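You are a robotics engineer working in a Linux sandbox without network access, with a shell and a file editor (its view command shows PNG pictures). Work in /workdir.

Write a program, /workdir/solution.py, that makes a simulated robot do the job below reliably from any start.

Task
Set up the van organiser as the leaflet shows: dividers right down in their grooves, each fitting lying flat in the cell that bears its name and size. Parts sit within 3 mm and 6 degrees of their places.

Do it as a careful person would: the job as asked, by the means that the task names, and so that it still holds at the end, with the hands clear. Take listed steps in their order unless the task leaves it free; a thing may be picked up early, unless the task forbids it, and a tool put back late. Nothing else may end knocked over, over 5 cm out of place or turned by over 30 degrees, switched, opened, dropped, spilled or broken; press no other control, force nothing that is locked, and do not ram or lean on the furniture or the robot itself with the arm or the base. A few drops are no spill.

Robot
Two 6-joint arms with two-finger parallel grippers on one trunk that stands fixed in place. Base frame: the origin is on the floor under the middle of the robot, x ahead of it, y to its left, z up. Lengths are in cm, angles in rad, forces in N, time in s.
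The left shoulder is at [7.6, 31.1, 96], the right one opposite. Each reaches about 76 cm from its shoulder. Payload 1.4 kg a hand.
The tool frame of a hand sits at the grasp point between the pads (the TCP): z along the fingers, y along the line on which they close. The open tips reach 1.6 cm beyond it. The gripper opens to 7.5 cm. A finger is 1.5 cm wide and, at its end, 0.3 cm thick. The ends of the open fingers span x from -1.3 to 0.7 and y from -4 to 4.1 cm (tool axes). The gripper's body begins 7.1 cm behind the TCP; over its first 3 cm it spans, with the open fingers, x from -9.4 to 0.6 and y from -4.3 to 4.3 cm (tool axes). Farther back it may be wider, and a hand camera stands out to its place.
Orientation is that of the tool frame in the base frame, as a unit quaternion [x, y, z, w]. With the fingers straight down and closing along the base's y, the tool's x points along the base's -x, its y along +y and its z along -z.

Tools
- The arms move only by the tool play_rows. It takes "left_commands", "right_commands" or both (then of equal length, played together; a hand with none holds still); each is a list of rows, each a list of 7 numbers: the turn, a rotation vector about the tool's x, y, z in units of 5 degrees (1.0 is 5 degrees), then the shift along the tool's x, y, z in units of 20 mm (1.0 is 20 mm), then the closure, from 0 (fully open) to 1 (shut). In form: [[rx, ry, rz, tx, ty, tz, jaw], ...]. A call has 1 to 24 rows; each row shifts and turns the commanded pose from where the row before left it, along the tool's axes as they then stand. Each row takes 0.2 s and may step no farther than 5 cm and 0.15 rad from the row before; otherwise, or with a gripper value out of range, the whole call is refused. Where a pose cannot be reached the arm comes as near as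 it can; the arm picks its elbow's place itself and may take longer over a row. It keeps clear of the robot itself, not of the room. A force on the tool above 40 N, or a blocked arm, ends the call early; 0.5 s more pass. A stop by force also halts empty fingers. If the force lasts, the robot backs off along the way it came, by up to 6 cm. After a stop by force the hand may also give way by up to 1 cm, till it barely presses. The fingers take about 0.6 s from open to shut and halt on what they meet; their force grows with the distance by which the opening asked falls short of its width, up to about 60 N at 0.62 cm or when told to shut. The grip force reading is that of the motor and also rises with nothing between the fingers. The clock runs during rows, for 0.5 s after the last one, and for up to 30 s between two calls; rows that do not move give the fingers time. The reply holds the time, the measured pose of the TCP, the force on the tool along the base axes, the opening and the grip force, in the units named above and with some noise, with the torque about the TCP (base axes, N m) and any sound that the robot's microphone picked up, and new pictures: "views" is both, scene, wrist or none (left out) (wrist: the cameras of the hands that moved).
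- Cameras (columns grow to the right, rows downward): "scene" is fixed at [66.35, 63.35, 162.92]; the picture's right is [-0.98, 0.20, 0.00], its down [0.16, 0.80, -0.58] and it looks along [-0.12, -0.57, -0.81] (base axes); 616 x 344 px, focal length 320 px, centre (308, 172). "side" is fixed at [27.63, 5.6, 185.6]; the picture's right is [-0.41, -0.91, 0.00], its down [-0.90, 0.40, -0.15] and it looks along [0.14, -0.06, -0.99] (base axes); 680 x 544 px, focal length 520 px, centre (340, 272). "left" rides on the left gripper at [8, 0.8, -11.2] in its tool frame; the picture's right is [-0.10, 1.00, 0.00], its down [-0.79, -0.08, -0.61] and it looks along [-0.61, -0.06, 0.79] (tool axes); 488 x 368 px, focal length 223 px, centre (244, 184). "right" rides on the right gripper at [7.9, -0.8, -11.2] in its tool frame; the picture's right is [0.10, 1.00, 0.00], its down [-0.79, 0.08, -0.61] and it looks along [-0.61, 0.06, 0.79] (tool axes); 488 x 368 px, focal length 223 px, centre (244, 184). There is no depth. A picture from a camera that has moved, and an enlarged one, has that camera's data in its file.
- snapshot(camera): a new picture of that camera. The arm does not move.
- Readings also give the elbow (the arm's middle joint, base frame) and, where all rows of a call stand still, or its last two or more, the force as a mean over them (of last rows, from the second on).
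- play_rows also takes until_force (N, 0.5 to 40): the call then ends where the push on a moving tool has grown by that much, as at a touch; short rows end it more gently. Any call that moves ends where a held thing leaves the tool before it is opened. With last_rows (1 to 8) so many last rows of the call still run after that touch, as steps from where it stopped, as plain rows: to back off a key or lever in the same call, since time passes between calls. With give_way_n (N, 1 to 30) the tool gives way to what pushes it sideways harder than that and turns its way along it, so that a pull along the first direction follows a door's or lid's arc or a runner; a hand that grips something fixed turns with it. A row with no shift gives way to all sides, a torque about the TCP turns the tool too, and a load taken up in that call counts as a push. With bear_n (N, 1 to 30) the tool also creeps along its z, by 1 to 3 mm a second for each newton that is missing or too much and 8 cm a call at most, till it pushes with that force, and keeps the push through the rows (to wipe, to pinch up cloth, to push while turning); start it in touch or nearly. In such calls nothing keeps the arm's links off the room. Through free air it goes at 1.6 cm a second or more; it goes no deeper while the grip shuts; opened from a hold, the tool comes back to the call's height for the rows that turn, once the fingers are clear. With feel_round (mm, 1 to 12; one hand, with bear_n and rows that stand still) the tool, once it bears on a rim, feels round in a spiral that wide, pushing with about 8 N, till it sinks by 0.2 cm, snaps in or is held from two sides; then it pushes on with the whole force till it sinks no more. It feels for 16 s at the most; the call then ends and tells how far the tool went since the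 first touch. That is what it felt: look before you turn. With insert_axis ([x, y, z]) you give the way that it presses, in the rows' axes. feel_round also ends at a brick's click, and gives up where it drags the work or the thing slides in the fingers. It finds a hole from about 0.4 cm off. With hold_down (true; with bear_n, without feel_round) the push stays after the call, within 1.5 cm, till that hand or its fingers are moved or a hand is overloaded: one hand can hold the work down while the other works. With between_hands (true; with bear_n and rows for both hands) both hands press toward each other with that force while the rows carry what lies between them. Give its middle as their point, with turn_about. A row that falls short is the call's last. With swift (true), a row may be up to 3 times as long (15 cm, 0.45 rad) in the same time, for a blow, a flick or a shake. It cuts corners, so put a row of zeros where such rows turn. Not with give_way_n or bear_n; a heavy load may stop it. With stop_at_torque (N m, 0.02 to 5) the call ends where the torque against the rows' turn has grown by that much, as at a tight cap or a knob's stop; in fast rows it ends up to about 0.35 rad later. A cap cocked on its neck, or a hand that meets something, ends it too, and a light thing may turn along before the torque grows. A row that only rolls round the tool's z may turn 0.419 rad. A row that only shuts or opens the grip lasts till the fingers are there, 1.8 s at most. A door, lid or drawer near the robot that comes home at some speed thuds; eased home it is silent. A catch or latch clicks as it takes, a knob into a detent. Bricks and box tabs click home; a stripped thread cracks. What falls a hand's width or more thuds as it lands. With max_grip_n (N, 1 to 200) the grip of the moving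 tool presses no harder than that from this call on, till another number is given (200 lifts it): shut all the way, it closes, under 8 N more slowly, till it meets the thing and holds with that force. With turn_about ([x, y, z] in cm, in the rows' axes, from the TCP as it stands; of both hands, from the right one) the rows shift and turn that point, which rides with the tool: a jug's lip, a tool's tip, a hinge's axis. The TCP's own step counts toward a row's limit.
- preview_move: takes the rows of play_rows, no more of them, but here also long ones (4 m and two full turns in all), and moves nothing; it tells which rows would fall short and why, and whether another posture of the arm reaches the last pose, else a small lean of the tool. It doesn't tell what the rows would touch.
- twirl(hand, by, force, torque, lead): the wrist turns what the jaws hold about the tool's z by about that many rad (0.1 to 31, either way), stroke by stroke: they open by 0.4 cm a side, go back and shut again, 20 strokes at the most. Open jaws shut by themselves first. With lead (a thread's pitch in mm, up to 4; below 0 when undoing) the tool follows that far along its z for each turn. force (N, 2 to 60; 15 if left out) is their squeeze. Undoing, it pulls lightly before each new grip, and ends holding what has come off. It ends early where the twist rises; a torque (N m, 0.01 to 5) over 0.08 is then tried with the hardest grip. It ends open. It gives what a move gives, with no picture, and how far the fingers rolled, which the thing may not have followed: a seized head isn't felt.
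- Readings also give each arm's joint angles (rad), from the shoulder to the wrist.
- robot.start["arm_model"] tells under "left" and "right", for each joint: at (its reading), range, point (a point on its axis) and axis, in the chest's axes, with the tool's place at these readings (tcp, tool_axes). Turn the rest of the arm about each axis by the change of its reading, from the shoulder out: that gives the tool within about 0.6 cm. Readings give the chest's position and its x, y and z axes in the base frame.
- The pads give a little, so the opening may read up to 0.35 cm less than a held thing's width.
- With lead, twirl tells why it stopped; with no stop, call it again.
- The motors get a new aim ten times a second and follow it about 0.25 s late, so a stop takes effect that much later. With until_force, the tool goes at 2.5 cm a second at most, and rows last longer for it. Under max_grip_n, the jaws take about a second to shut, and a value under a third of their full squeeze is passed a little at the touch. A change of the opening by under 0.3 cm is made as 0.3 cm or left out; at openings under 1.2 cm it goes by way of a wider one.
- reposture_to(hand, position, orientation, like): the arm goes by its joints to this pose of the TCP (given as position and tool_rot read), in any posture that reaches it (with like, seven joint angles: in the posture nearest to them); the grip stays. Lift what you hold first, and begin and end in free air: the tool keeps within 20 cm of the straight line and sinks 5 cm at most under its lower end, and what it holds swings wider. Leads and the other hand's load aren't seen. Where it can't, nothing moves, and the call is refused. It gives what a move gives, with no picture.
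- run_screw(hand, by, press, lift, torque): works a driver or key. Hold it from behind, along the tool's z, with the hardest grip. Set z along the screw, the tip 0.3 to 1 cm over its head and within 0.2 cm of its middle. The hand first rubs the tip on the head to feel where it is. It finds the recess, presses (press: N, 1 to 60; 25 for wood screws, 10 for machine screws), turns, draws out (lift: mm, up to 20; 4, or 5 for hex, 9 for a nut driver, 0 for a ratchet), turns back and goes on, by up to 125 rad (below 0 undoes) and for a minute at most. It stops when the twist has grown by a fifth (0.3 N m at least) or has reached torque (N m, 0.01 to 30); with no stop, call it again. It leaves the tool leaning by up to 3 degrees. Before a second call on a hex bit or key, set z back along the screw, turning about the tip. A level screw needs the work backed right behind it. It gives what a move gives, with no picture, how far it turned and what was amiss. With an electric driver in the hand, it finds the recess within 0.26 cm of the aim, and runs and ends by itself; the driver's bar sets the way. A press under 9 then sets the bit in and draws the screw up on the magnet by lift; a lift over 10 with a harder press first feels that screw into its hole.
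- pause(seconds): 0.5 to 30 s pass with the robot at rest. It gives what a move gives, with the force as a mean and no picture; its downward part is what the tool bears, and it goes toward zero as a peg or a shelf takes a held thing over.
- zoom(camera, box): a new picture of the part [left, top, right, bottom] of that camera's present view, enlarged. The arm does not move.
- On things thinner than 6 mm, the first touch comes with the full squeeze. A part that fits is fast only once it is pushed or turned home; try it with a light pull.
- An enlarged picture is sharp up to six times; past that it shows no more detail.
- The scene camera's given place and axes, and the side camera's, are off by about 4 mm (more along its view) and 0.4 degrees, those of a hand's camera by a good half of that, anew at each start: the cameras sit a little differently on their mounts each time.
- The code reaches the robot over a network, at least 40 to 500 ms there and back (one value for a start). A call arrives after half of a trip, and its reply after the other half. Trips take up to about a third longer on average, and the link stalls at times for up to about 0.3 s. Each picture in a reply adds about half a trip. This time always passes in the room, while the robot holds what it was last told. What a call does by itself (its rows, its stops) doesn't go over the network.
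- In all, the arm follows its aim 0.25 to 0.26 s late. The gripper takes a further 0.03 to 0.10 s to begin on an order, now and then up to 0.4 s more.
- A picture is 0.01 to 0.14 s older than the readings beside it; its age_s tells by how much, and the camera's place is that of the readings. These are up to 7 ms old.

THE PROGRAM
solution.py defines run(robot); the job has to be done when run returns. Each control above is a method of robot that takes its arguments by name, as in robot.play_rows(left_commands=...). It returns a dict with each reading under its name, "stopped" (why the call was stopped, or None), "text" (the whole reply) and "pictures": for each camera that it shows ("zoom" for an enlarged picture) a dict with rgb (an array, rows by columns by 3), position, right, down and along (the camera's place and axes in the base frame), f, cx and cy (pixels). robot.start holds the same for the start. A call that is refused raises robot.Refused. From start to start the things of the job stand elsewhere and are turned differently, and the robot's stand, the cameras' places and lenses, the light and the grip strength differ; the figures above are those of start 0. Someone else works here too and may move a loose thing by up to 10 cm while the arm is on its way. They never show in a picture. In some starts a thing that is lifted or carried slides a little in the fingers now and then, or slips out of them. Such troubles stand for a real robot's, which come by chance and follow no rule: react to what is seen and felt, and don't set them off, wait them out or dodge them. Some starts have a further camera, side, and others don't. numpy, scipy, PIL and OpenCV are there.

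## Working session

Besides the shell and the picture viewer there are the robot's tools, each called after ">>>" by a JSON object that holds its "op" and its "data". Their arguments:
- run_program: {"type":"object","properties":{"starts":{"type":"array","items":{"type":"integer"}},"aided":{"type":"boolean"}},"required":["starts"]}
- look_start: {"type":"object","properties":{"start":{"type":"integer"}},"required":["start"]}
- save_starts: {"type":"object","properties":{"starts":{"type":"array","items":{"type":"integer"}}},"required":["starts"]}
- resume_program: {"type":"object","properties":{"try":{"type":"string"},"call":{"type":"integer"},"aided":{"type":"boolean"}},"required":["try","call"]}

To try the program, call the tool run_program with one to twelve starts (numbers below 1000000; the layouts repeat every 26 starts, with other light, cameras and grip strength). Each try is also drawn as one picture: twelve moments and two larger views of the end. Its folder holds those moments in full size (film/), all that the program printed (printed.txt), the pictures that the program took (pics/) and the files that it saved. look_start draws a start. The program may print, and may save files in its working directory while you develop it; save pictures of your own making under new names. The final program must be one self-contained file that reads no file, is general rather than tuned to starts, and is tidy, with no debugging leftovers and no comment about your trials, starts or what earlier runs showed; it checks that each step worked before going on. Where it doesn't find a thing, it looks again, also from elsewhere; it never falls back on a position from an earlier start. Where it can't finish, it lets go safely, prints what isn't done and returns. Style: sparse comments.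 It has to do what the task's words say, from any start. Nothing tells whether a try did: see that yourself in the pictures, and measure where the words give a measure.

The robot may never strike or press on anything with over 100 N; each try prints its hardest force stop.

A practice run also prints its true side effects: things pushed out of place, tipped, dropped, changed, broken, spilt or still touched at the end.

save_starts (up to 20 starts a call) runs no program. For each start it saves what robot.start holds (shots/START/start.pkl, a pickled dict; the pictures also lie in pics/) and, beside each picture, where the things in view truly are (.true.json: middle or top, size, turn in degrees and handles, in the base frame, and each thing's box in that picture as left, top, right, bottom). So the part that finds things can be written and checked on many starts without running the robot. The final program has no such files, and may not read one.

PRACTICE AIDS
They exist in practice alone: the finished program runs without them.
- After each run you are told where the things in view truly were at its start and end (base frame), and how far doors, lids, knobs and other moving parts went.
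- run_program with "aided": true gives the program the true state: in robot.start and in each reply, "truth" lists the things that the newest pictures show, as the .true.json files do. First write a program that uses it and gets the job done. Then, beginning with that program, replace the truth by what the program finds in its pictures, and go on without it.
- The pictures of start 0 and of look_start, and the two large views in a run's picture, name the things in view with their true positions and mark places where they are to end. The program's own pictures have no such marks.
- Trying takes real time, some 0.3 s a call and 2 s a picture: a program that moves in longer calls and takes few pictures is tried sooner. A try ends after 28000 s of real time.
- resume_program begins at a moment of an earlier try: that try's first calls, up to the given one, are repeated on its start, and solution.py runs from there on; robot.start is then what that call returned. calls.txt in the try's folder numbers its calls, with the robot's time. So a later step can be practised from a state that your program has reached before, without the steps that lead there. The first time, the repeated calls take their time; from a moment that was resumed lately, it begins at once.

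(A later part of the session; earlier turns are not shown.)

```bash
cd /workdir; cat src/a_base.py src/b_things.py
```

```text
"""Sets up the van organiser: six dividers, then the large and the small fittings.

All places are in the tray's frame: origin under its middle, x to the far row, y to the left, cm.
"""
import contextlib
import functools
import itertools

import cv2
import numpy as np
from scipy.ndimage import gaussian_filter, gaussian_filter1d
from scipy.optimize import linear_sum_assignment
from scipy.spatial.transform import Rotation

rad = np.radians
norm = np.linalg.norm
EX, EY, EZ = np.eye(3)
DOWN = np.diag([-1.0, 1.0, -1.0])


class Trouble(Exception):
    """A step did not work."""


class Hopeless(Exception):
    """There is no point in trying further."""


# ---------------------------------------------------------------- geometry

def rot(v):
    v = np.array(v, float)
    return Rotation.from_rotvec(v.reshape(-1, 3)).as_matrix().reshape(v.shape[:-1] + (3, 3))


def rotvec(R):
    return Rotation.from_matrix(np.array(R).reshape(-1, 3, 3)).as_rotvec().reshape(R.shape[:-2] + (3,))


def frame(R=np.eye(3), p=(0, 0, 0)):
    R, p = np.asarray(R, float), np.asarray(p, float)
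    T = np.zeros(np.broadcast_shapes(R.shape[:-2], p.shape[:-1]) + (4, 4))
    T[..., :3, :3], T[..., :3, 3], T[..., 3, 3] = R, p, 1
    return T


def flat(x, y, z, yaw=0.0):
    return frame(rot(EZ * yaw), (x, y, z))


def inv(T):
    R = np.swapaxes(T[..., :3, :3], -1, -2)
    return frame(R, -(R @ T[..., :3, 3:])[..., 0])


def twist(v):
    return frame(rot(v[..., 3:]), v[..., :3])


def untwist(T):
    return np.concatenate([T[..., :3, 3], rotvec(T[..., :3, :3])], -1)


def moved(T, shift):
    return frame(T[..., :3, :3], T[..., :3, 3] + shift)


def apply(T, points):
    return points @ np.swapaxes(T[..., :3, :3], -1, -2) + T[..., None, :3, 3]


def unit(v):
    return v / np.maximum(norm(v, axis=-1, keepdims=True), 1e-9)


def dot(a, b):
    return (a * b).sum(-1)


def between(A, B, t):
    """Poses on the straight way from A to B."""
    t = np.asarray(t, float)[..., None]
    turn = rotvec(A[:3, :3].T @ B[:3, :3])
    return frame(A[:3, :3] @ rot(t * turn), A[:3, 3] + t * (B[:3, 3] - A[:3, 3]))


def gap(A, B):
    """Distance and angle between poses."""
    d = untwist(inv(A) @ B)
    return norm(d[..., :3], axis=-1), norm(d[..., 3:], axis=-1)


def box_distance(points, box):
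    d = np.maximum(box[0] - points, points - box[1])
    return norm(np.maximum(d, 0), axis=-1) + np.minimum(d.max(-1), 0)


# ---------------------------------------------------------------- the arm's links

UPPER, FORE, BEND, WRIST = 26.4, np.hypot(6, 24.5), np.arctan2(6, 24.5), 7.4
LIMITS = np.array([[-2.58, 3.01], [-1.53, 2.05], [0.42, 3.05], [-1.535, 1.535], [0.04, 3.1], [-2.059, 2.059]])


def radial(angle):
    c, s = np.cos(angle), np.sin(angle)
    return np.stack([c, s, 0 * c], -1), np.stack([-s, c, 0 * c], -1)


def forward(q, side):
    """Tool pose in the base frame; side is 1 for the left arm and -1 for the right."""
    out, across = radial(-side * q[..., 0])
    _, q2, q3, q4, q5, q6 = np.moveaxis(q, -1, 0)[..., None]

    def link(angle):
        return out * np.sin(angle) + EZ * np.cos(angle)

    pitch = q2 + q3 + q4
    wrist = [6, 30 * side, 96] + 2 * out + UPPER * link(q2) + FORE * link(q2 + q3 - BEND) + WRIST * link(pitch)
    z = link(pitch) * np.sin(q5) - side * np.cos(q5) * across
    x = link(pitch + np.pi / 2)
    x = x * np.cos(q6) - side * np.cross(z, x) * np.sin(q6)
    return frame(np.stack([x, np.cross(z, x), z], -1), wrist + 16.63 * z + 4.4 * x)


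def inverse(T, side):
    x, z = T[..., :3, 0], T[..., :3, 2]
    wrist = T[..., :3, 3] - 16.63 * z - 4.4 * x - [6, 30 * side, 96]
    yaw = np.arctan2(wrist[..., 1], wrist[..., 0])
    out, across = radial(yaw)
    pitch = np.arctan2(dot(z, out), z[..., 2]) % (2 * np.pi)
    r = dot(wrist, out) - 2 - WRIST * np.sin(pitch)
    h = wrist[..., 2] - WRIST * np.cos(pitch)
    elbow = np.arccos(np.clip((r * r + h * h - UPPER ** 2 - FORE ** 2) / (2 * UPPER * FORE), -1, 1))
    q2 = np.arctan2(r, h) - np.arctan2(FORE * np.sin(elbow), UPPER + FORE * np.cos(elbow))
    x0 = out * np.cos(pitch)[..., None] - EZ * np.sin(pitch)[..., None]
    q5 = np.arccos(np.clip(-side * dot(z, across), -1, 1))
    q6 = -side * np.arctan2(dot(np.cross(x0, x), z), dot(x0, x))
    return np.stack([-side * yaw, q2, elbow + BEND, pitch - q2 - elbow - BEND, q5, q6], -1)


def joint_room(q):
    return np.minimum(q - LIMITS[:, 0], LIMITS[:, 1] - q).min(-1)

from a_base import *  #DEV

# ---------------------------------------------------------------- the things and the hand

HALF_X, HALF_Y, RIM, FLOOR, ROW = 10.24, 18.28, 3.98, 0.4, 5.05
WALLS = np.array([[[-10.25, -18.3, 0], [-9.95, 18.3, 4]], [[9.95, -18.3, 0], [10.25, 18.3, 4]],
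                  [[-0.15, -18.3, 0], [0.15, 18.3, 4]],
                  [[-10.25, 18, 0], [10.25, 18.3, 4]], [[-10.25, -18.3, 0], [10.25, -18, 4]]])
RIBS = np.array([[[x, y - 0.4, 0], [x + 0.45, y + 0.4, 3.9]] for x in (-9.95, -0.6, 0.15, 9.5) for y in range(-12, 13, 3)])
BOARD = np.array([[-17, -42.5, -9], [15, 42.5, 0]])
TABLE = np.array([[-21.3, -56, -9], [60, 90, -1.2]])
BENCH = np.array([[-21.3, -56], [45, 50]])
NEIGHBOURS = np.array([[5.5, 47.5, -2], [60, 90, 5]])
CHOCKS = np.array([[[x - 0.2, y, -1], [x + 0.2, y + 3, 0.5]] for x, y in ((6.5, 35), (8.5, 35), (-10.6, -38), (-12.9, -38))])
TRUNK = np.array([[-40, -45, 0], [15, 45, 98]])  # in the base frame
RACK_X, RACK_Y = -8.5, 23 + 3.4 * np.arange(6)
RAILS = np.array([[[RACK_X - 3, y + d - 0.25, -1], [RACK_X + 3, y + d + 0.25, 1.2]] for y in RACK_Y for d in (-0.4, 0.4)])
WORK_AREA = np.array([55, 0, 73.2])  # the middle of the bench's top, in the base frame

# Cells of the far row as y and half width of the printed outline; the near row is its mirror image.
CELLS = {'cross': (12, 5.26), 'tee': (1.5, 3.775), 'elbow': (-7.5, 3.775), 'coupling': (-15, 2.312)}
GROOVES, SPARE_GROOVES = {1: (-12, -3, 6), -1: (-6, 3, 12)}, (9, 6, 0, -3, -9)

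# A finger in the tool's frame, level by level: z, least x, most x, thickness.
FINGER = np.array([[1.6, -0.6, 0.65, 0.3], [0.75, -1.3, 0.7, 0.4], [-0.3, -2.1, 0.75, 0.55], [-1.5, -3.3, 0.8, 0.85],
                   [-2.9, -4.6, 0.85, 1.4], [-4.2, -6.3, 0.9, 2.05], [-5.3, -9.6, 0.95, 2.5], [-6.8, -9.6, 1.0, 2.5]])
HAND_BOXES = [(-2.1, 0.75, 0.55, -0.3, 1.6), (-4.6, 0.85, 1.4, -2.9, -0.3), (-9.6, 1.0, 2.5, -7, -2.9)]
BODY_BOXES = [[[-9.8, -4.8, -25], [1, 4.8, -6.6]], [[1, -2.2, -13.4], [9.6, 2.2, -10]]]
PLAY = 0.8  # the least by which the fingers open wider than a part


def finger_corners(width, side):
    return np.array([[[x, side * (width / 2 + y), z] for x in (x0, x1) for y in (0, thick)]
                     for z, x0, x1, thick in FINGER])


def shut_hand():
    """Balls that fill the hand, as x, y, z, radius and the side of the finger that they belong to."""
    balls = [(8.1, 0, -11.5, 1.4, 0), (5.5, 0, -12, 1.0, 0), (3.7, 0, -12, 1.0, 0), (1.5, 0, -12, 1.4, 0)]
    balls += [(-4.4, 0, z, r, 0) for z, r in ((-10.5, 3.4), (-13.5, 3.6), (-17, 4.2), (-21, 4.5))]
    balls += [(x, y, -7.7, 1.3, 0) for x in np.linspace(-8.5, -0.3, 5) for y in np.linspace(-3.5, 3.5, 4)]
    for z in (1.45, 0.95, 0.4, -0.2, -0.8, -1.5, -2.2, -2.9, -3.7, -4.6, -5.6):
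        x0, x1, thick = (np.interp(-z, -FINGER[:, 0], FINGER[:, k]) for k in (1, 2, 3))
        for x in np.linspace(x0 + thick / 2, x1 - thick / 2, int((x1 - x0) / (0.3 + 0.6 * thick)) + 1):
            balls += [(x, side * thick / 2, z, thick / 2, side) for side in (1, -1)]
    return np.array(balls)


SHUT_HAND = shut_hand()


def hand_balls(width, side=0):
    balls = SHUT_HAND[:, :4] + np.multiply.outer(np.minimum(width, 7.5) / 2, np.outer(SHUT_HAND[:, 4], (0, 1, 0, 0)))
    balls[..., 0, 1] = 0.8 * side
    return balls


class Solid:
    """A box, or a cylinder along its x."""

    def __init__(self, pose, half, cylinder=False):
        self.pose, self.half, self.cylinder = pose, np.array(half, float), cylinder
        self.bounds = pose[:3, 3] + np.outer((-1, 1), np.abs(pose[:3, :3]) @ self.half)

    @staticmethod
    def upright(box):
        box = np.array(box, float)
        return Solid(frame(p=box.mean(0)), (box[1] - box[0]) / 2)

    def placed(self, T):
        return Solid(T @ self.pose, self.half, self.cylinder)

    def distance(self, points):
        d = np.abs((points - self.pose[:3, 3]) @ self.pose[:3, :3])
        d = np.c_[d[:, 0], np.hypot(d[:, 1], d[:, 2])] - self.half[:2] if self.cylinder else d - self.half
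        return norm(np.maximum(d, 0), axis=1) + np.minimum(d.max(1), 0)

    def outline(self):
        """Points whose hull is the solid."""
        if self.cylinder:
            a = np.arange(16) * np.pi / 8
            points = np.c_[np.repeat([-1, 1], 16), np.tile(np.cos(a), 2), np.tile(np.sin(a), 2)]
        else:
            points = np.array(list(itertools.product((-1, 1), repeat=3)))
        return apply(self.pose, points * self.half)


TRAY = [Solid.upright(box) for box in (*WALLS, *RIBS, [[-10, -18, 0], [10, 18, FLOOR]])]


def clearance(solids, poses, balls, enough=2.0):
    """The least distance between the solids and the balls, for each pose of the balls."""
    points = apply(poses, balls[..., :3])
    shape = points.shape[:2]
    points, radius = points.reshape(-1, 3), np.broadcast_to(balls[..., 3], shape).ravel()
    least = np.full(len(points), enough)
    low, high = (points - (radius + enough)[:, None]).T.copy(), (points + (radius + enough)[:, None]).T.copy()
    span = low.min(1, initial=np.inf), high.max(1, initial=-np.inf)
    for solid in solids:
        (x0, y0, _), (x1, y1, top) = solid.bounds
        if (solid.bounds[1] > span[0]).all() and (solid.bounds[0] < span[1]).all():
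            near = np.nonzero((low[2] < top) & (low[0] < x1) & (high[0] > x0) & (low[1] < y1) & (high[1] > y0))[0]
            least[near] = np.minimum(least[near], solid.distance(points[near]) - radius[near])
    return least.reshape(shape).min(1)


def ray_meets(solids, points, way, steps):
    probes = (points[:, None] + steps[:, None] * way[:, None]).reshape(-1, 3)
    return np.min([s.distance(probes) for s in solids], 0).reshape(len(points), len(steps)).min(1) < -0.02


class Grasps:
    """Poses of the tool on a part, the way out of each, the width held and a cost."""

    def __init__(self, pose, away, width, cost):
        self.pose, self.away, self.width, self.cost = pose, away, width, cost

    def __getitem__(self, i):
        return Grasps(self.pose[i], self.away[i], self.width[i], self.cost[i])


def tool_turn(yaw, pitch, roll=0.0):
    return rot(np.multiply.outer(roll, EX)) @ rot(np.multiply.outer(yaw, EZ)) @ rot(np.multiply.outer(pitch, -EY)) @ DOWN


def grid(*axes):
    return np.array(list(itertools.product(*axes)), float).T


class Fitting:
    """A press fitting. Its origin is where its arms meet; they lie in its xy plane."""

    ARMS = {'cross': (0, 90, 180, 270), 'tee': (0, 90, 270), 'elbow': (0, 270), 'coupling': (0, 180)}
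    PROOF = 0.5  # the least share of agreement with a picture that counts as having found it
    RING = {'cross': 2.285, 'tee': 2.085, 'elbow': 2.04, 'coupling': 1.135}  # how far out a sleeve's dark line lies

    def __init__(self, kind, size):
        self.kind, self.size, self.name = kind, size, f'{kind} {size}'
        self.radius, self.waist, length = (1.298, 1.13, 1.667) if size == 22 else (0.965, 0.85, 1.512)
        self.ring = self.RING[kind]
        self.sleeve = self.ring - 0.66, self.ring + length
        self.reach = self.sleeve[1] + 0.15
        self.arms = rot(np.outer(rad(self.ARMS[kind]), EZ))
        tips = self.arms[:, :, 0] * self.reach
        self.middle = (np.maximum(tips.max(0), self.radius) + np.minimum(tips.min(0), -self.radius)) / 2
        self.balls = np.array([[*(s * arm[:, 0]), self.radius + 0.1] for arm in self.arms
                               for s in np.linspace(0.3, self.reach - 0.6, 4)])
        self.points = np.array([arm @ (s, y * self.waist, z * self.waist) for arm in self.arms
                                for s in np.linspace(0.6, self.reach - 0.2, 5) for y, z in ((1, 0), (0, 1), (-1, 0), (0, -1))])
        self.turns = frame(self.arms if kind == 'cross' else self.arms[:1])
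        if kind == 'coupling':
            self.turns = frame(np.array([arm @ rot(EX * a) for arm in self.arms for a in rad((0, -14, 14, -28, 28))]))
        row = 1 if size == 22 else -1
        self.target = moved(flat(row * ROW, row * CELLS[kind][0], FLOOR + self.radius), -self.middle)
        self.pose, self.last, self.eyes, self.failed = None, None, [], []
        self.grasps = self.sample_grasps()

    def solids(self, pose):
        solids = []
        for arm in self.arms:
            start = 0.3 if self.kind == 'elbow' else 0
            for a, b, r in ((self.sleeve[0] - 0.12, self.sleeve[1], self.radius), (start, self.reach, self.waist)):
                solids.append(Solid(pose @ frame(arm, arm[:, 0] * (a + b) / 2), ((b - a) / 2, r, r), True))
        if self.kind == 'elbow':
            solids.append(Solid(pose @ flat(0.25, -0.25, 0, rad(45)), (0.6, self.waist, self.waist), True))
        return solids

    def edges(self, pose, eye):
        """Visible edge points, with direction, outward side and kind: 0 outline, 1 step, 2 dark line."""
        rows = []
        (inner, outer), r = self.sleeve, self.radius
        for arm in pose[:3, :3] @ self.arms:
            axis, origin = arm[:, 0], pose[:3, 3]
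            across = (eye - origin) - dot(eye - origin, axis) * axis
            front, side = unit(across), unit(np.cross(axis, across))
            limb = np.arccos(min(0.9, r / norm(across)))
            for s, a in itertools.product(np.linspace(inner + 0.25, outer - 0.15, 8), (limb, -limb)):
                n = front * np.cos(a) + side * np.sin(a)
                rows.append(np.r_[origin + s * axis + r * n, axis, n, 0])
            open_end = dot(eye - origin - outer * axis, axis) > 0
            for a in np.linspace(-np.pi, np.pi, 30, endpoint=False):
                n, along = front * np.cos(a) + side * np.sin(a), side * np.cos(a) - front * np.sin(a)
                facing = abs(a) < limb
                if facing or open_end:
                    rows.append(np.r_[origin + outer * axis + r * n, along, axis + 0.3 * n * (not facing), facing and open_end])
                if abs(a) < limb - 0.3:
                    rows.append(np.r_[origin + self.ring * axis + r * n, along, axis, 2])
        rows = np.array(rows)
        solids, way = self.solids(pose), unit(eye - rows[:, :3])
        hidden = ray_meets(solids, rows[:, :3], way, np.arange(0.3, 8, 0.4))
        backed = ray_meets(solids, rows[:, :3] + 0.2 * rows[:, 6:9], -way, np.arange(-0.4, 8, 0.4))
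        rows[(rows[:, 9] == 0) & backed, 9] = 1
        rows = rows[~hidden]
        return rows[:, :3], rows[:, 3:6], rows[:, 6:9], rows[:, 9]

    @staticmethod
    def colour(view):
        return view.grey

    def upright(self, pose):
        """The same place, by the fitting's symmetry with its z pointing up."""
        if self.kind != 'coupling':
            axis = unit(np.array([1.0, -(self.kind == 'elbow'), 0]))
            return pose @ frame(rot(axis * np.pi * (pose[2, 2] < 0)))
        x, y = pose[:3, 0], unit(np.cross(EZ, pose[:3, 0]))
        return frame(np.c_[x, y, np.cross(x, y)], pose[:3, 3])

    def sample_grasps(self, count=9000):
        """Across a sleeve or, for some, along an arm from its end to the end or the back opposite."""
        rng = np.random.default_rng(0)
        pitch, roll = rad(rng.uniform(-35, 78, count)), rad(rng.normal(0, 14, count)).clip(-0.62, 0.62)
        back, depth = rng.uniform(0.55, 1.9, count), rng.uniform(0.2, 0.8, count)
        k = rng.integers(len(self.arms), size=count)
        arms = self.arms[k]
        point = arms[:, :, 0] * (self.reach - back)[:, None]
        width = np.full(count, 2 * self.radius)
        cost = 5 * roll ** 2 + 3 * (back - 1.3) ** 2
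        if self.kind != 'cross':
            end = rng.random(count) < 0.25
            along = self.arms[k * (self.kind == 'elbow')][end, :, 0]
            behind = self.reach if self.kind == 'coupling' else self.waist
            point[end], width[end] = along * (self.reach - behind) / 2, self.reach + behind
            if self.kind == 'elbow':
                point[end] += 0.5 * self.arms[1 - k[end], :, 0]
            arms[end] = self.arms[k * (self.kind == 'elbow')][end] @ rot(EZ * np.pi / 2)
            roll[end] *= 0.35
            cost[end] = 2.5 + 1.5 * (self.kind == 'elbow') + 50 * roll[end] ** 2
        R = arms @ tool_turn(np.pi * rng.integers(2, size=count), pitch, roll)
        away = (arms @ rot(np.outer(roll, EX)))[:, :, 2]
        tips = point - away * (depth - 0.5 * np.abs(np.sin(pitch)))[:, None]
        pose = frame(R, tips - 1.5 * R[:, :, 2])
        lever = norm(point - self.arms[:, :, 0].mean(0) * self.reach * 0.55, axis=1)
        room = clearance(self.solids(np.eye(4)), pose, hand_balls(width + PLAY))
        cost += (pitch - 0.1) ** 2 + 0.15 * lever + 6 * (depth - 0.65) ** 2 + 2 * np.exp(-np.maximum(room, 0) / 0.12)
        return Grasps(pose, away, width, cost)[room > 0.08]


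class Divider:
    """A plate along its x, upright when its z is."""

    HALF = np.array([4.85, 0.1, 1.8])
    PROOF = 0.6
    name, kind = 'divider', 'divider'
    middle = np.zeros(3)
    turns = frame(rot([[0, 0, 0], [0, 0, np.pi]]))
    balls = np.array([[x, 0, z, 0.5] for x in np.linspace(-4.5, 4.5, 9) for z in (-1.4, 0, 1.4)])
    points = grid(np.linspace(-4.65, 4.65, 10), [0], np.linspace(-1.6, 1.6, 4)).T

    def __init__(self, target):
        self.pose, self.last, self.eyes, self.failed, self.target = None, None, [], [], target
        flip, pitch, x = grid((0, np.pi), rad(np.arange(-10, 51, 4)), np.arange(-3, 3.1, 1))
        R = tool_turn(flip, pitch)
        tip = np.c_[x, 0 * x, 0 * x + self.HALF[2] - 1.25]
        cost = (pitch - 0.15) ** 2 + 0.06 * x ** 2
        self.grasps = Grasps(frame(R, tip - 1.6 * R[:, :, 2]), np.tile(EZ, (len(x), 1)), 0 * x + 0.2, cost)

    def solids(self, pose):
        return [Solid(pose, self.HALF)]

    def edges(self, pose, eye):
        """Points of the outline (kind 0) and of the corners between lit faces (1), with direction and outward side."""
        rows, local = [], apply(inv(pose), eye[None])[0]
        for k, a, b in itertools.product(range(3), (1, -1), (1, -1)):
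            along, u, v = np.roll(np.eye(3), -k, 0) * [[1], [a], [b]]
            facing = [local @ n > abs(n) @ self.HALF for n in (u, v)]
            if any(facing) and (k == 1 or not all(facing)):
                for s in np.linspace(-1, 1, (14, 2, 5)[k]) * (0.88, 0.4, 0.72)[k]:
                    rows.append(np.r_[(s * along + u + v) * self.HALF, along, u + v * (not all(facing)), all(facing)])
        rows, R = np.array(rows), pose[:3, :3]
        return apply(pose, rows[:, :3]), rows[:, 3:6] @ R.T, rows[:, 6:9] @ R.T, rows[:, 9]

    @staticmethod
    def colour(view):
        return view.yellow

    @staticmethod
    def upright(pose):
        return pose @ frame(rot(EX * np.pi * (pose[2, 2] < 0)))


def groove(row, y):
    return flat(row * ROW, y, FLOOR + Divider.HALF[2])


SEATS = np.array([groove(row, y) @ turn for row in (1, -1) for y in range(-12, 13, 3) for turn in Divider.turns])
```

```bash
cd /workdir; cat src/c_arm.py src/d_view.py
```

```text
from b_things import *  #DEV

# ---------------------------------------------------------------- one arm

class Calibration:
    """Where the tool truly is for given joint readings, learnt from pictures of the tray."""

    # Base in the tray's frame, camera mount, joint zeros, backlash, sag.
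    SPREAD = np.r_[[1.5] * 3, rad([0.4, 0.4, 3]), [0.25] * 3, [rad(0.25)] * 3,
                   [rad(2.5)] * 6, [rad(0.06)] * 6, [rad(0.4)] * 3]
    USUAL = np.r_[np.zeros(18), rad([-0.15, -0.07, -0.01, -0.08, -0.17, -0.13, 0.1, 0.15, 0.4])]

    def __init__(self, side, base, mount):
        self.side, self.base0, self.mount0 = side, base, mount
        self.params = self.USUAL
        self.sights = []
        self.local = None

    @property
    def mount(self):
        return self.mount0 @ twist(self.params[6:12])

    @staticmethod
    def offsets(p, q, lean):
        a = np.sin(np.cumsum(q[..., 1:4], -1) - [0, BEND, 0]) * [0.7, 0.6, 0.3]
        load = np.cumsum(a[..., ::-1], -1)[..., ::-1] - [1.0, 0.7, 0.1]
        return p[..., 12:18] + p[..., 18:24] * lean + (p[..., 24:27] * load) @ np.eye(6)[1:4]

    def offset(self, q, lean):
        d = self.offsets(self.params, q, lean)
        if self.local:
            d = d + self.local[1] * np.exp(-dot(q - self.local[0], q - self.local[0]) / 0.2)[..., None]
        return d

    def tool(self, q, lean=0):
        return self.base0 @ twist(self.params[:6]) @ forward(q + self.offset(q, lean), self.side)

    def joints(self, T, lean=0):
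        q = inverse(inv(self.base0 @ twist(self.params[:6])) @ T, self.side)
        return q - self.offset(q - self.params[12:18], lean)

    def cameras(self, p, q, lean):
        tool = forward(q + self.offsets(p, q, lean), self.side)
        return self.base0 @ twist(p[..., :6]) @ tool @ self.mount0 @ twist(p[..., 6:12])

    def learn(self, q, lean, camera, covariance):
        self.sights.append((q, lean, camera, covariance))
        q, lean, camera, covariance = map(np.array, zip(*self.sights))
        steps = np.r_[np.zeros((1, len(self.SPREAD))), np.diag(self.SPREAD) * 1e-3]
        weight = np.ones(len(q))
        for _ in range(3):
            miss = untwist(inv(camera) @ self.cameras((self.params + steps)[:, None], q, lean))
            J = np.moveaxis(miss[1:] - miss[0], 0, -1) * 1e3
            play = J[..., 12:18] / self.SPREAD[12:18] * rad(0.12)
            trust = np.linalg.inv(covariance + play @ np.swapaxes(play, 1, 2))
            W = trust * weight[:, None, None]
            H = np.einsum('nia,nij,njb->ab', J, W, J, optimize=True) + np.eye(len(self.SPREAD))
            step = -np.linalg.solve(H, np.einsum('nia,nij,nj->a', J, W, miss[0]) + (self.params - self.USUAL) / self.SPREAD)
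            self.params = self.params + step * self.SPREAD
            rest = miss[0] + J @ step
            weight = 1 / (1 + np.einsum('ni,nij,nj->n', rest, trust, rest) / 30)
        pull = trust[-1] @ rest[-1]
        self.local = q[-1], -rad(0.12) * play[-1].T @ pull
        return pull


class Arm:
    """Moves in joint space and leads each joint by as much as its friction holds it back."""

    def __init__(self, robot, name, base):
        self.robot, self.name = robot, name
        self.side = 1 if name == 'left' else -1
        self.closure = 0.0
        self.load, self.grip, self.astray = None, None, False
        self.lag = rad([[-0.3, -2.1, -0.9, -1.3, -1.1, -0.9], [0.3, 1.4, 0.9, 1.15, 1.1, 0.9]])
        self.lean = np.zeros(6)
        self.q = None
        self.read(robot.start)
        self.aim = self.q
        mount = inv(forward(self.q, self.side)) @ camera_pose(robot.start['pictures'][name])
        self.model = Calibration(self.side, base, mount)

    def read(self, reply):
        R = Rotation.from_quat(reply[self.name + '_tool_rot']).as_matrix()
        q = inverse(frame(R, reply[self.name + '_position']), self.side)
        if self.q is not None:
            self.lean = np.clip(self.lean + (q - self.q) / rad(0.25), -1, 1)
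        self.q, self.width, self.reply = q, reply[self.name + '_gripper_width'], reply

    @property
    def tool(self):
        return self.model.tool(self.q, self.lean)

    @property
    def shoulder(self):
        return apply(self.model.base0, np.array([[6, 30 * self.side, 96]]))[0]

    @property
    def holding(self):
        return self.load is not None and self.width > 0.06

    def solids(self):
        """The hand and the forearm."""
        tool, half = self.tool, self.width / 2
        boxes = [[[x0, -half - y, z0], [x1, half + y, z1]] for x0, x1, y, z0, z1 in HAND_BOXES]
        wrist = apply(tool, np.array([[-4.4, 0, -16.6]]))[0]
        elbow = apply(self.model.base0, np.array([self.reply[self.name + '_elbow']]))[0]
        x = unit(elbow - wrist)
        y = unit(np.cross(EZ, x))
        forearm = Solid(frame(np.c_[x, y, np.cross(x, y)], (wrist + elbow) / 2), (norm(elbow - wrist) / 2, 6, 6), True)
        return [forearm] + [Solid.upright(box).placed(tool) for box in (*boxes, *BODY_BOXES)]

    def joints(self, T):
        return self.model.joints(T, self.lean)

    def take(self, part, grip):
        self.load, self.grip = part, grip
        self.carry()

    def carry(self):
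        if self.load:
            self.load.pose = self.tool @ self.grip

    def send(self, aims, rest=1, **options):
        """Plays rows through the given joint aims."""
        rows, marks, pose = [], [], forward(self.aim, self.side)
        for aim in np.clip(np.reshape(aims, (-1, 6)), LIMITS[:, 0] + 0.004, LIMITS[:, 1] - 0.004):
            far, turn = gap(pose, forward(aim, self.side))
            count = int(max(far / 4.2, turn / 0.13)) + 1
            marks += list(np.linspace(self.aim, aim, count + 1)[1:])
            for goal in forward(np.array(marks[-count:]), self.side):
                d = untwist(inv(pose) @ goal)
                rows.append([*map(float, np.r_[np.degrees(d[3:]) / 5, d[:3] / 2]), self.closure])
                pose = goal
            self.aim = aim
        rows += [[0.0] * 6 + [self.closure]] * rest
        marks += [self.aim] * rest
        for i in range(0, len(rows), 24):
            reply = self.robot.play_rows(**{self.name + '_commands': rows[i:i + 24]}, **options)
            self.read(reply)
            self.carry()
            mark, short = marks[i:i + 24][-1], any('out of reach' in key for key in reply)
            if reply['stopped'] or short: dbg('STOP', self.name, reply['stopped'], repr(reply['text'][:900]), self.q, mark)  #DBG
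            if reply['stopped'] or short:
                self.reset(self.q + self.lag.mean(0))
                if reply['stopped'] or (len(rows) > rest and np.abs(mark - self.q).max() > 0.1):
                    raise Trouble('the arm was stopped')
            if self.load and not self.holding:
                dbg('LOST', self.name, repr(reply['text'][:900]))  #DBG
                self.aim = mark
                raise Trouble(f'the {self.load.name} has slipped out')

    def reset(self, aim):
        """Rows count from the pose last commanded, so after a stop that pose is set anew."""
        pose = forward(aim, self.side)
        try:
            self.read(self.robot.reposture_to(hand=self.name, position=pose[:3, 3].tolist(), like=np.insert(aim, 2, 0).tolist(),
                                              orientation=Rotation.from_matrix(pose[:3, :3]).as_quat().tolist()))
            self.astray = False
        except self.robot.Refused as refusal:
            dbg('REFUSED', refusal)  #DBG
            self.astray = True
        self.aim = aim

    def follow(self, path, free=True, **options):
        """Goes through the joint readings in path, one to a row."""
        path = np.vstack([self.q, path])
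        middle, half = self.lag.mean(0), (self.lag[1] - self.lag[0]) / 2
        push = np.clip((self.aim - self.q - middle) / half, -1, 1)
        aims = []
        for a, b in zip(path, path[1:]):
            new = np.clip(push + (b - a) / rad(0.06), -1, 1)
            if not aims and np.abs(new - push).max() > 0.5:
                aims.append(a + middle + half * np.clip(new, np.minimum(push, -0.7), np.maximum(push, 0.7)))
            push = new
            aims.append(b + middle + half * push)
        self.send(aims, **options)
        if free:
            lag = self.aim - self.q
            for k, sign in enumerate((-1, 1)):
                went = (sign * (self.q - path[0]) > rad(0.4)) & (sign * push > 0.99)
                self.lag[k] += 0.4 * went * np.clip(lag - self.lag[k], -rad(1), rad(1))

    def line(self, goal, step=1.0, **options):
        start = self.tool
        far, turn = gap(start, goal)
        count = int(max(far, turn * 20) / step) + 1
        self.follow(self.joints(between(start, goal, np.arange(1, count + 1) / count)), **options)

    def swing(self, q, **options):
        far, turn = gap(forward(self.q, self.side), forward(q, self.side))
        count = int(max(far / 2.6, turn / 0.09, np.abs(q - self.q).max() / 0.1)) + 3
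        t = (1 - np.cos(np.pi * np.arange(1, count + 1) / count)) / 2
        self.follow(self.q + t[:, None] * (q - self.q), **options)
        if self.astray:
            self.reset(self.aim)

    def open_to(self, width, rest=2, **options):
        self.closure = float(np.clip(1 - width / 7.5, 0, 1))
        self.send([], rest, **options)

    def nudge(self, goal, point, slack):
        """One small correction of the tool's point towards goal, by as few joints as will do.

        slack is the error that does not matter: along x, y, z and about them. Returns the error that was left.
        """
        poses = self.model.tool(self.q + np.r_[np.zeros((1, 6)), np.eye(6) * 1e-4], self.lean)
        miss = np.c_[apply(goal, point[None]) - apply(poses, point[None])[:, 0],
                     rotvec(goal[:3, :3] @ np.swapaxes(poses[:, :3, :3], 1, 2))] / slack
        if np.abs(miss[0]).max() < 1:
            return True
        if norm(miss[0, :3] * slack[:3]) > 1.2 or norm(miss[0, 3:] * slack[3:]) > 0.1:
            raise Trouble('the hand met something')
        J = (miss[0] - miss[1:]).T / 1e-4
        sets = np.array(list(itertools.product((0, 1), repeat=6))[1:])
        A = J * sets[:, None]
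        At = np.swapaxes(A, 1, 2)
        dq = np.linalg.solve(At @ A + np.eye(6) * 100, (At @ miss[0])[..., None])[..., 0]
        scatter = ((J * rad(0.17)) ** 2).sum(0)
        cost = ((miss[0] - dq @ J.T) ** 2).sum(1) + sets @ (0.6 * scatter + 0.03)
        cost += 1e3 * (joint_room(self.q + dq) < 0.005)
        best = cost.argmin()
        dq, used = dq[best], sets[best] > 0
        band = self.lag.mean(0) + np.outer([-0.4, 0.4], self.lag[1] - self.lag[0])
        lag = np.where(used, dq + np.where(dq > 0, self.lag[1], self.lag[0]), np.clip(self.aim - self.q, *band))
        stuck = used & (np.sign(dq) * (self.aim - self.q - lag) > -rad(0.1))
        lag = np.where(stuck, self.aim - self.q + np.sign(dq) * rad(0.12), lag)
        self.send([self.q + lag], 0)
        return False

    def settle(self, goal, point=np.zeros(3), slack=(0.1, 0.1, 0.15, 0.03, 0.03, 0.02), tries=10):
        return any(self.nudge(goal, point, np.array(slack)) for _ in range(tries))


def camera_pose(picture):
    U, _, V = np.linalg.svd(np.c_[picture['right'], picture['down'], picture['along']])
    return frame(U @ V, picture['position'])

from c_arm import *  #DEV

# ---------------------------------------------------------------- pictures

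def sample(image, uv):
    """Interpolated values of an image at any array of pixel places."""
    places = (np.clip(uv, -9, 9000).reshape(-1, 2) - 0.5).astype(np.float32)
    padded = np.r_[places, np.zeros((1000 - len(places) % 1000, 2), np.float32)].reshape(-1, 1000, 2)
    values = cv2.remap(image, padded, None, cv2.INTER_LINEAR, borderMode=cv2.BORDER_REPLICATE)
    return values.reshape(-1, *image.shape[2:])[:len(places)].reshape(uv.shape[:-1] + image.shape[2:])


def paint(mask, uv, value=1):
    hull = cv2.convexHull(np.round(np.clip(uv - 0.5, -4000, 4000) * 8).astype(np.int32))
    cv2.fillConvexPoly(mask, hull, value, shift=3)


class View:
    """A picture, the pose of its camera and the pixels that the robot's own hand covers."""

    def __init__(self, picture, pose, mount=None, width=0.0, tray=np.eye(4)):
        self.rgb = picture['rgb'].astype(np.float32)
        self.f, self.centre = picture['f'], np.array([picture['cx'], picture['cy']])
        self.size = np.array(self.rgb.shape[1::-1])
        self.pose, self.mount, self.tray = pose, mount, tray
        self.screens = []  # solids that are in the way in this view alone
        self.covered = np.zeros(self.rgb.shape[:2], np.float32)
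        if mount is not None:
            for side in (1, -1):
                corners = finger_corners(width, side)
                for part in zip(corners, corners[1:]):
                    paint(self.covered, self.project(np.vstack(part), mount))
            body = np.array(list(itertools.product((-10, 1.6), (-5.5, 5.5), (-6.6, -9))))
            paint(self.covered, self.project(body, mount))
            self.covered[int(max(0, self.centre[1] + 0.42 * self.f)):] = 1
            grow = int(self.f * 0.015) * 2 + 1
            self.covered = cv2.dilate(self.covered, np.ones((grow, grow)))

    @property
    def eye(self):
        return self.pose[:3, 3]

    def project(self, points, pose=None):
        local = apply(inv(self.pose if pose is None else pose), points)
        return local[..., :2] / np.maximum(local[..., 2:], 0.5) * self.f + self.centre

    def shows(self, points, border=3):
        uv = self.project(points)
        inside = ((uv > border) & (uv < self.size - border)).all(-1) & ((points - self.eye) @ self.pose[:3, 2] > 2)
        return inside & (sample(self.covered, uv) < 0.1)

    def rays(self):
        u, v = np.meshgrid(*[(np.arange(n) + 0.5 - c) / self.f for n, c in zip(self.size, self.centre)])
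        return np.stack([u, v, 0 * u + 1], -1) @ self.pose[:3, :3].T

    def ground(self, z):
        """Where each pixel's ray meets the level z."""
        return self.eye[:2] + self.rays[..., :2] * (z - self.eye[2]) / np.minimum(self.rays[..., 2:], -1e-3)

    def tint(self):
        """Log of red and of blue over green."""
        level = np.log(cv2.GaussianBlur(self.rgb, (0, 0), max(0.6, self.f / 600)) + 2)
        return level[..., ::2] - level[..., 1:2]

    def grounds(self):
        """For wood, table and tray: how far each pixel lies outside it, and its tint there in this light."""
        top, foot, rim = self.ground(0), self.ground(TABLE[1, 2]), self.ground(RIM)
        outer = np.outer((-1, 1), (HALF_X, HALF_Y))
        tray = np.minimum(*[box_distance((xy - self.tray[:2, 3]) @ self.tray[:2, :2], outer) for xy in (top, rim)])
        board = np.minimum(box_distance(top, BOARD[:, :2]), box_distance(foot, BOARD[:, :2]))
        outside = np.maximum(board, -tray), np.maximum(-board, box_distance(foot, BENCH)), tray
        few = np.s_[2::4, 2::4]
        tint, behind = self.tint[few], (foot[few][..., 0] > 16) & (np.abs(foot[few][..., 1]) < 36)
        zones = [(d[few] < -0.4) & (self.covered[few] < 0.1) for d in outside]
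        usual = np.array([[0.16, -0.29], [-0.1, -0.14], [-0.19, 0.24]])
        pure = [tint[zone & ~behind & (norm(tint - c, axis=-1) < 0.16)] for zone, c in zip(zones, usual)]
        share = np.array([len(p) / behind.size for p in pure])
        found = np.array([np.median(p, 0) if len(p) else c for p, c in zip(pure, usual)])
        cast = (share * [1, 1, 0.2]) @ (found - usual) / (share @ [1, 1, 0.2] + 0.005)
        blur = 0.4 * self.f / max(self.eye[2], 5)
        tints = []
        for zone, c, near in zip(zones, np.where(share[:, None] > 0.04, found, usual + cast), (0.06, 0.045, 0.12)):
            local = c
            for _ in range(4):
                w = np.float32(zone & (norm(tint - local, axis=-1) < near))[..., None]
                total = cv2.GaussianBlur(np.dstack([w * tint, w]), (0, 0), blur)
                wide = ((w * tint).sum((0, 1)) + 30 * c) / (w.sum() + 30)
                local = (total[..., :2] + 0.02 * wide) / (total[..., 2:] + 0.02)
            tints.append(cv2.resize(np.float32(local), tuple(map(int, self.size))))
        return outside, tints

    def grey(self):
        """From 1 where a pixel is grey to -1 where it is the ground that should be there; 0 where that is unknown."""
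        outside, (wood, green, blue) = self.grounds
        unlike = [((self.tint - wood) @ [-0.4, 0.92] - 0.06) / 0.04,
                  ((self.tint - green) @ [0.93, 0.36] - 0.045) / 0.03,
                  ((self.tint - blue) @ [0.5, -0.87] - 0.17) / 0.08]
        grey = np.min([np.where(d < 0.5, u, 1) for d, u in zip(outside, unlike)], 0)
        grey = np.minimum(grey, (self.tint[..., 1] - wood[..., 1] + 0.15) / 0.05).clip(-1, 1)
        known = (box_distance(self.ground(TABLE[1, 2]), BENCH) < -0.3) & (self.covered < 0.1)
        return np.float32(grey * known)

    def yellow(self):
        """From 1 where a pixel has the dividers' colour to -1 where it hasn't; 0 where the hand covers it."""
        yellow = np.minimum(-0.75 - self.tint[..., 1], self.tint[..., 0] - 0.05) / 0.1
        return np.float32(yellow.clip(-1, 1) * (self.covered < 0.1))

    def blueness(self):
        rgb = cv2.GaussianBlur(self.rgb, (0, 0), 0.7)
        blue = rgb[..., 2] - rgb[..., 0] > 0.2 * rgb[..., 2] + 3
        return 2 * cv2.morphologyEx(blue.astype(np.float32), cv2.MORPH_CLOSE, np.ones((3, 3))) - 1


def hidden_by(solids, points, eye, margin=0.04):
    """Whether the box round any of the solids hides each point."""
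    if not solids:
        return np.zeros(len(points), bool)
    back, half = inv(np.array([s.pose for s in solids])), np.array([s.half for s in solids])[:, None] + margin
    start = apply(back, points)
    way = apply(back, eye[None]) - start
    way = np.where(np.abs(way) < 1e-9, 1e-9, way)
    a, b = (-half - start) / way, (half - start) / way
    enter, leave = np.minimum(a, b).max(-1), np.maximum(a, b).min(-1)
    return ((leave > enter) & (leave > 0) & (enter < 1)).any(0)


def profiles(image, uv, normal, steps, length=1.5):
    """Pixel values along each normal, averaged along the edge."""
    along = normal[:, ::-1] * [1, -1]
    return sample(image, uv[:, None, None] + steps[:, None, None] * normal[:, None, None]
                  + np.linspace(-length, length, 4)[:, None] * along[:, None, None]).mean(2)


def best_peak(response, gate, steps, reach):
    """The place and the strength of the best peak near the middle of each row."""
    inner = response[:, 1:-1]
    peaks = (inner >= response[:, :-2]) & (inner > response[:, 2:])
    score = np.where(peaks, gate[:, 1:-1], 0) * np.exp(-0.5 * (steps[1:-1] / reach) ** 2)
    i, k = np.arange(len(score)), score.argmax(1) + 1
    a, b, c = response[i, k - 1], response[i, k], response[i, k + 1]
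    return steps[k] + (steps[1] - steps[0]) * np.clip((a - c) / (2 * (a - 2 * b + c) - 1e-9), -1, 1), score.max(1)


# ---------------------------------------------------------------- the tray in a picture

def tray_lines():
    """Points on the printed outlines (kind 0), the rim (1) and the foot (2), with direction and outward side."""
    rows = []

    def add(a, b, kind, out=(0, 0, 0)):
        a, b = np.array(a, float), np.array(b, float)
        count = int(norm(b - a) / (0.5 if kind else 0.35))
        rows.extend(np.r_[a + (b - a) * (i + 0.5) / count, unit(b - a), out, kind] for i in range(count))

    for row, (y, half), s in itertools.product((1, -1), CELLS.values(), (1, -1)):
        x, y, z = row * ROW, row * y, FLOOR + 0.02
        add((x + s * 3.974, y - half + 0.35, z), (x + s * 3.974, y + half - 0.35, z), 0)
        add((x - 3.62, y + s * half, z), (x + 3.62, y + s * half, z), 0)
    for s, (z, kind) in itertools.product((1, -1), ((RIM - 0.015, 1), (0.04, 2))):
        add((s * HALF_X, -HALF_Y, z), (s * HALF_X, HALF_Y, z), kind, (s, 0, 0))
        add((-HALF_X, s * HALF_Y, z), (HALF_X, s * HALF_Y, z), kind, (0, s, 0))
    rows = np.array(rows)
    return rows[:, :3], rows[:, 3:6], rows[:, 6:9], rows[:, 9]


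TRAY_POINTS, TRAY_ALONG, TRAY_OUT, TRAY_KIND = tray_lines()


def tray_outline(eye):
    facing = dot(unit(eye - TRAY_POINTS), TRAY_OUT)
    return ((TRAY_KIND == 1) & (facing < -0.02)) | ((TRAY_KIND == 2) & (facing > 0.02))


def rough_tray(views, middle):
    """The pose of the best blue rectangle at the height of that point and within reach of it."""
    x, y = np.meshgrid(middle[0] + np.arange(-45, 45, 0.5), middle[1] + np.arange(-65, 65, 0.5), indexing='ij')
    points = np.stack([x, y, 0 * x + middle[2] + RIM / 2], -1)
    seen = [v.shows(points) * (1 if v.mount is None else 0.3) for v in views]
    blue = sum(w * sample(v.blueness(), v.project(points)) for v, w in zip(views, seen)) / (sum(seen) + 0.1)
    best = (-1, None)
    for yaw in rad(np.arange(-44, 45, 2)):
        u, v = np.meshgrid(*[np.arange(-28, 28.1, 0.5)] * 2, indexing='ij')
        out = box_distance(np.stack([u, v], -1) @ rot(EZ * yaw)[:2, :2], np.outer((-1, 1), (HALF_X, HALF_Y)))
        kernel = np.where(out < 0, 1.0, -1.0 * (out < 5))
        match = cv2.filter2D(blue, -1, kernel / np.abs(kernel).sum(), borderType=cv2.BORDER_CONSTANT)
        i = np.unravel_index(match.argmax(), match.shape)
        if match[i] > best[0]:
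            best = match[i], flat(x[i], y[i], middle[2], yaw)
    return best[1]


def search_tray(view, rng):
    """Moves the view's pose, by some centimetres and degrees, till the tray's outline fits roughly."""
    blue = cv2.GaussianBlur(view.blueness() * (1 - view.covered), (0, 0), 2)
    blue[[0, -1]], blue[:, [0, -1]] = 0, 0
    edge = tray_outline(view.eye)
    points = np.r_[(TRAY_POINTS - 0.7 * TRAY_OUT)[edge], (TRAY_POINTS + 0.7 * TRAY_OUT)[edge]]
    sign = np.repeat([1, -1], edge.sum())
    spread = np.r_[1.2, 1.2, 1.0, 0.07, 0.07, 0.07]
    mean, covariance = np.zeros(6), np.diag(spread ** 2)
    for _ in range(10):
        guesses = rng.multivariate_normal(mean, covariance, 1000)
        score = sample(blue, view.project(points, view.pose @ twist(guesses))) @ sign
        elite = guesses[np.argsort(1.5 * dot(guesses, guesses / spread ** 2) - score)[:80]]
        mean, covariance = elite.mean(0), np.cov(elite.T) * 1.4
    view.pose = view.pose @ twist(mean)


def fit_tray(view, solids, partly=False):
    """Refines the view's pose on the tray's lines.

    Returns its covariance, or None if too few lines were met, and whether the tray is plainly not there.
    With partly, its outline alone will do.
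    """
    bright = view.rgb @ np.float32([0.7, 0.3, 0])
    warm = view.rgb @ np.float32([1, 0, -1])
    start, missing = view.pose, False
    for reach in (7, 4, 2, 2):
        use = np.where(TRAY_KIND == 0, ~hidden_by(TRAY[:-1], TRAY_POINTS, view.eye, 0.15), tray_outline(view.eye))
        use &= view.shows(TRAY_POINTS, 4) & ~hidden_by(solids, TRAY_POINTS + 0.05 * EZ, view.eye, 0.15)
        if use.sum() < 40:
            break
        points, printed = TRAY_POINTS[use], TRAY_KIND[use] == 0
        uv = view.project(points)
        normal = unit(view.project(points + 0.01 * TRAY_ALONG[use]) - uv)[:, ::-1] * [-1, 1]
        normal *= np.where(dot(view.project(points + 0.01 * TRAY_OUT[use]) - uv, normal) < 0, -1, 1)[:, None]
        w = int(max(3, round(0.24 * view.f / np.median(norm(points - view.eye, axis=1)))))
        steps = np.arange(-2 * reach - w - 1, 2 * reach + w + 2) * 0.5
        a = gaussian_filter1d(profiles(bright, uv, normal, steps), w / 3)
        b = gaussian_filter1d(profiles(warm, uv, normal, steps), 1.2)
        rise = b[:, w + 2:len(steps) - w + 2] - b[:, w - 2:len(steps) - w - 2]
        line = a[:, w:-w] - (a[:, :-2 * w] + a[:, 2 * w:]) / 2
        gate = a[:, w:-w] - np.maximum(a[:, :-2 * w], a[:, 2 * w:])
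        shift, strength = best_peak(np.where(printed[:, None], line, rise), np.where(printed[:, None], gate, rise),
                                    steps[w:-w], reach)
        found = uv + shift[:, None] * normal
        for _ in range(4):
            local = apply(inv(view.pose), points)
            miss = dot(found - view.project(points), normal)
            g = view.f / local[:, 2:] * np.c_[normal, -dot(normal, local[:, :2]) / local[:, 2]]
            J = np.c_[-g, np.cross(g, local)]
            weight = (strength > 8) * np.where(printed, 1, 0.5) / (1 + (miss / (0.2 * reach)) ** 2) ** 2
            H = J.T @ (J * weight[:, None]) + np.diag([1, 1, 1, 300, 300, 300])
            view.pose = view.pose @ twist(np.linalg.solve(H, J.T @ (weight * miss)))
    else:
        good = (strength > 8) & (np.abs(miss) < 0.5)
        view.quality = np.array([good[printed].sum(), printed.sum(), good.sum(), len(good)])  #DBG
        if good[printed].sum() > max(30, 0.5 * printed.sum()) or (partly and good.sum() > max(45, 0.75 * len(good))):
            return 0.6 * np.linalg.inv(H) + np.diag([0.01] * 3 + [0.0005] * 3) ** 2, False
        missing = len(good) > 100 and good.mean() < 0.27
    view.pose = start
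    return None, missing
```

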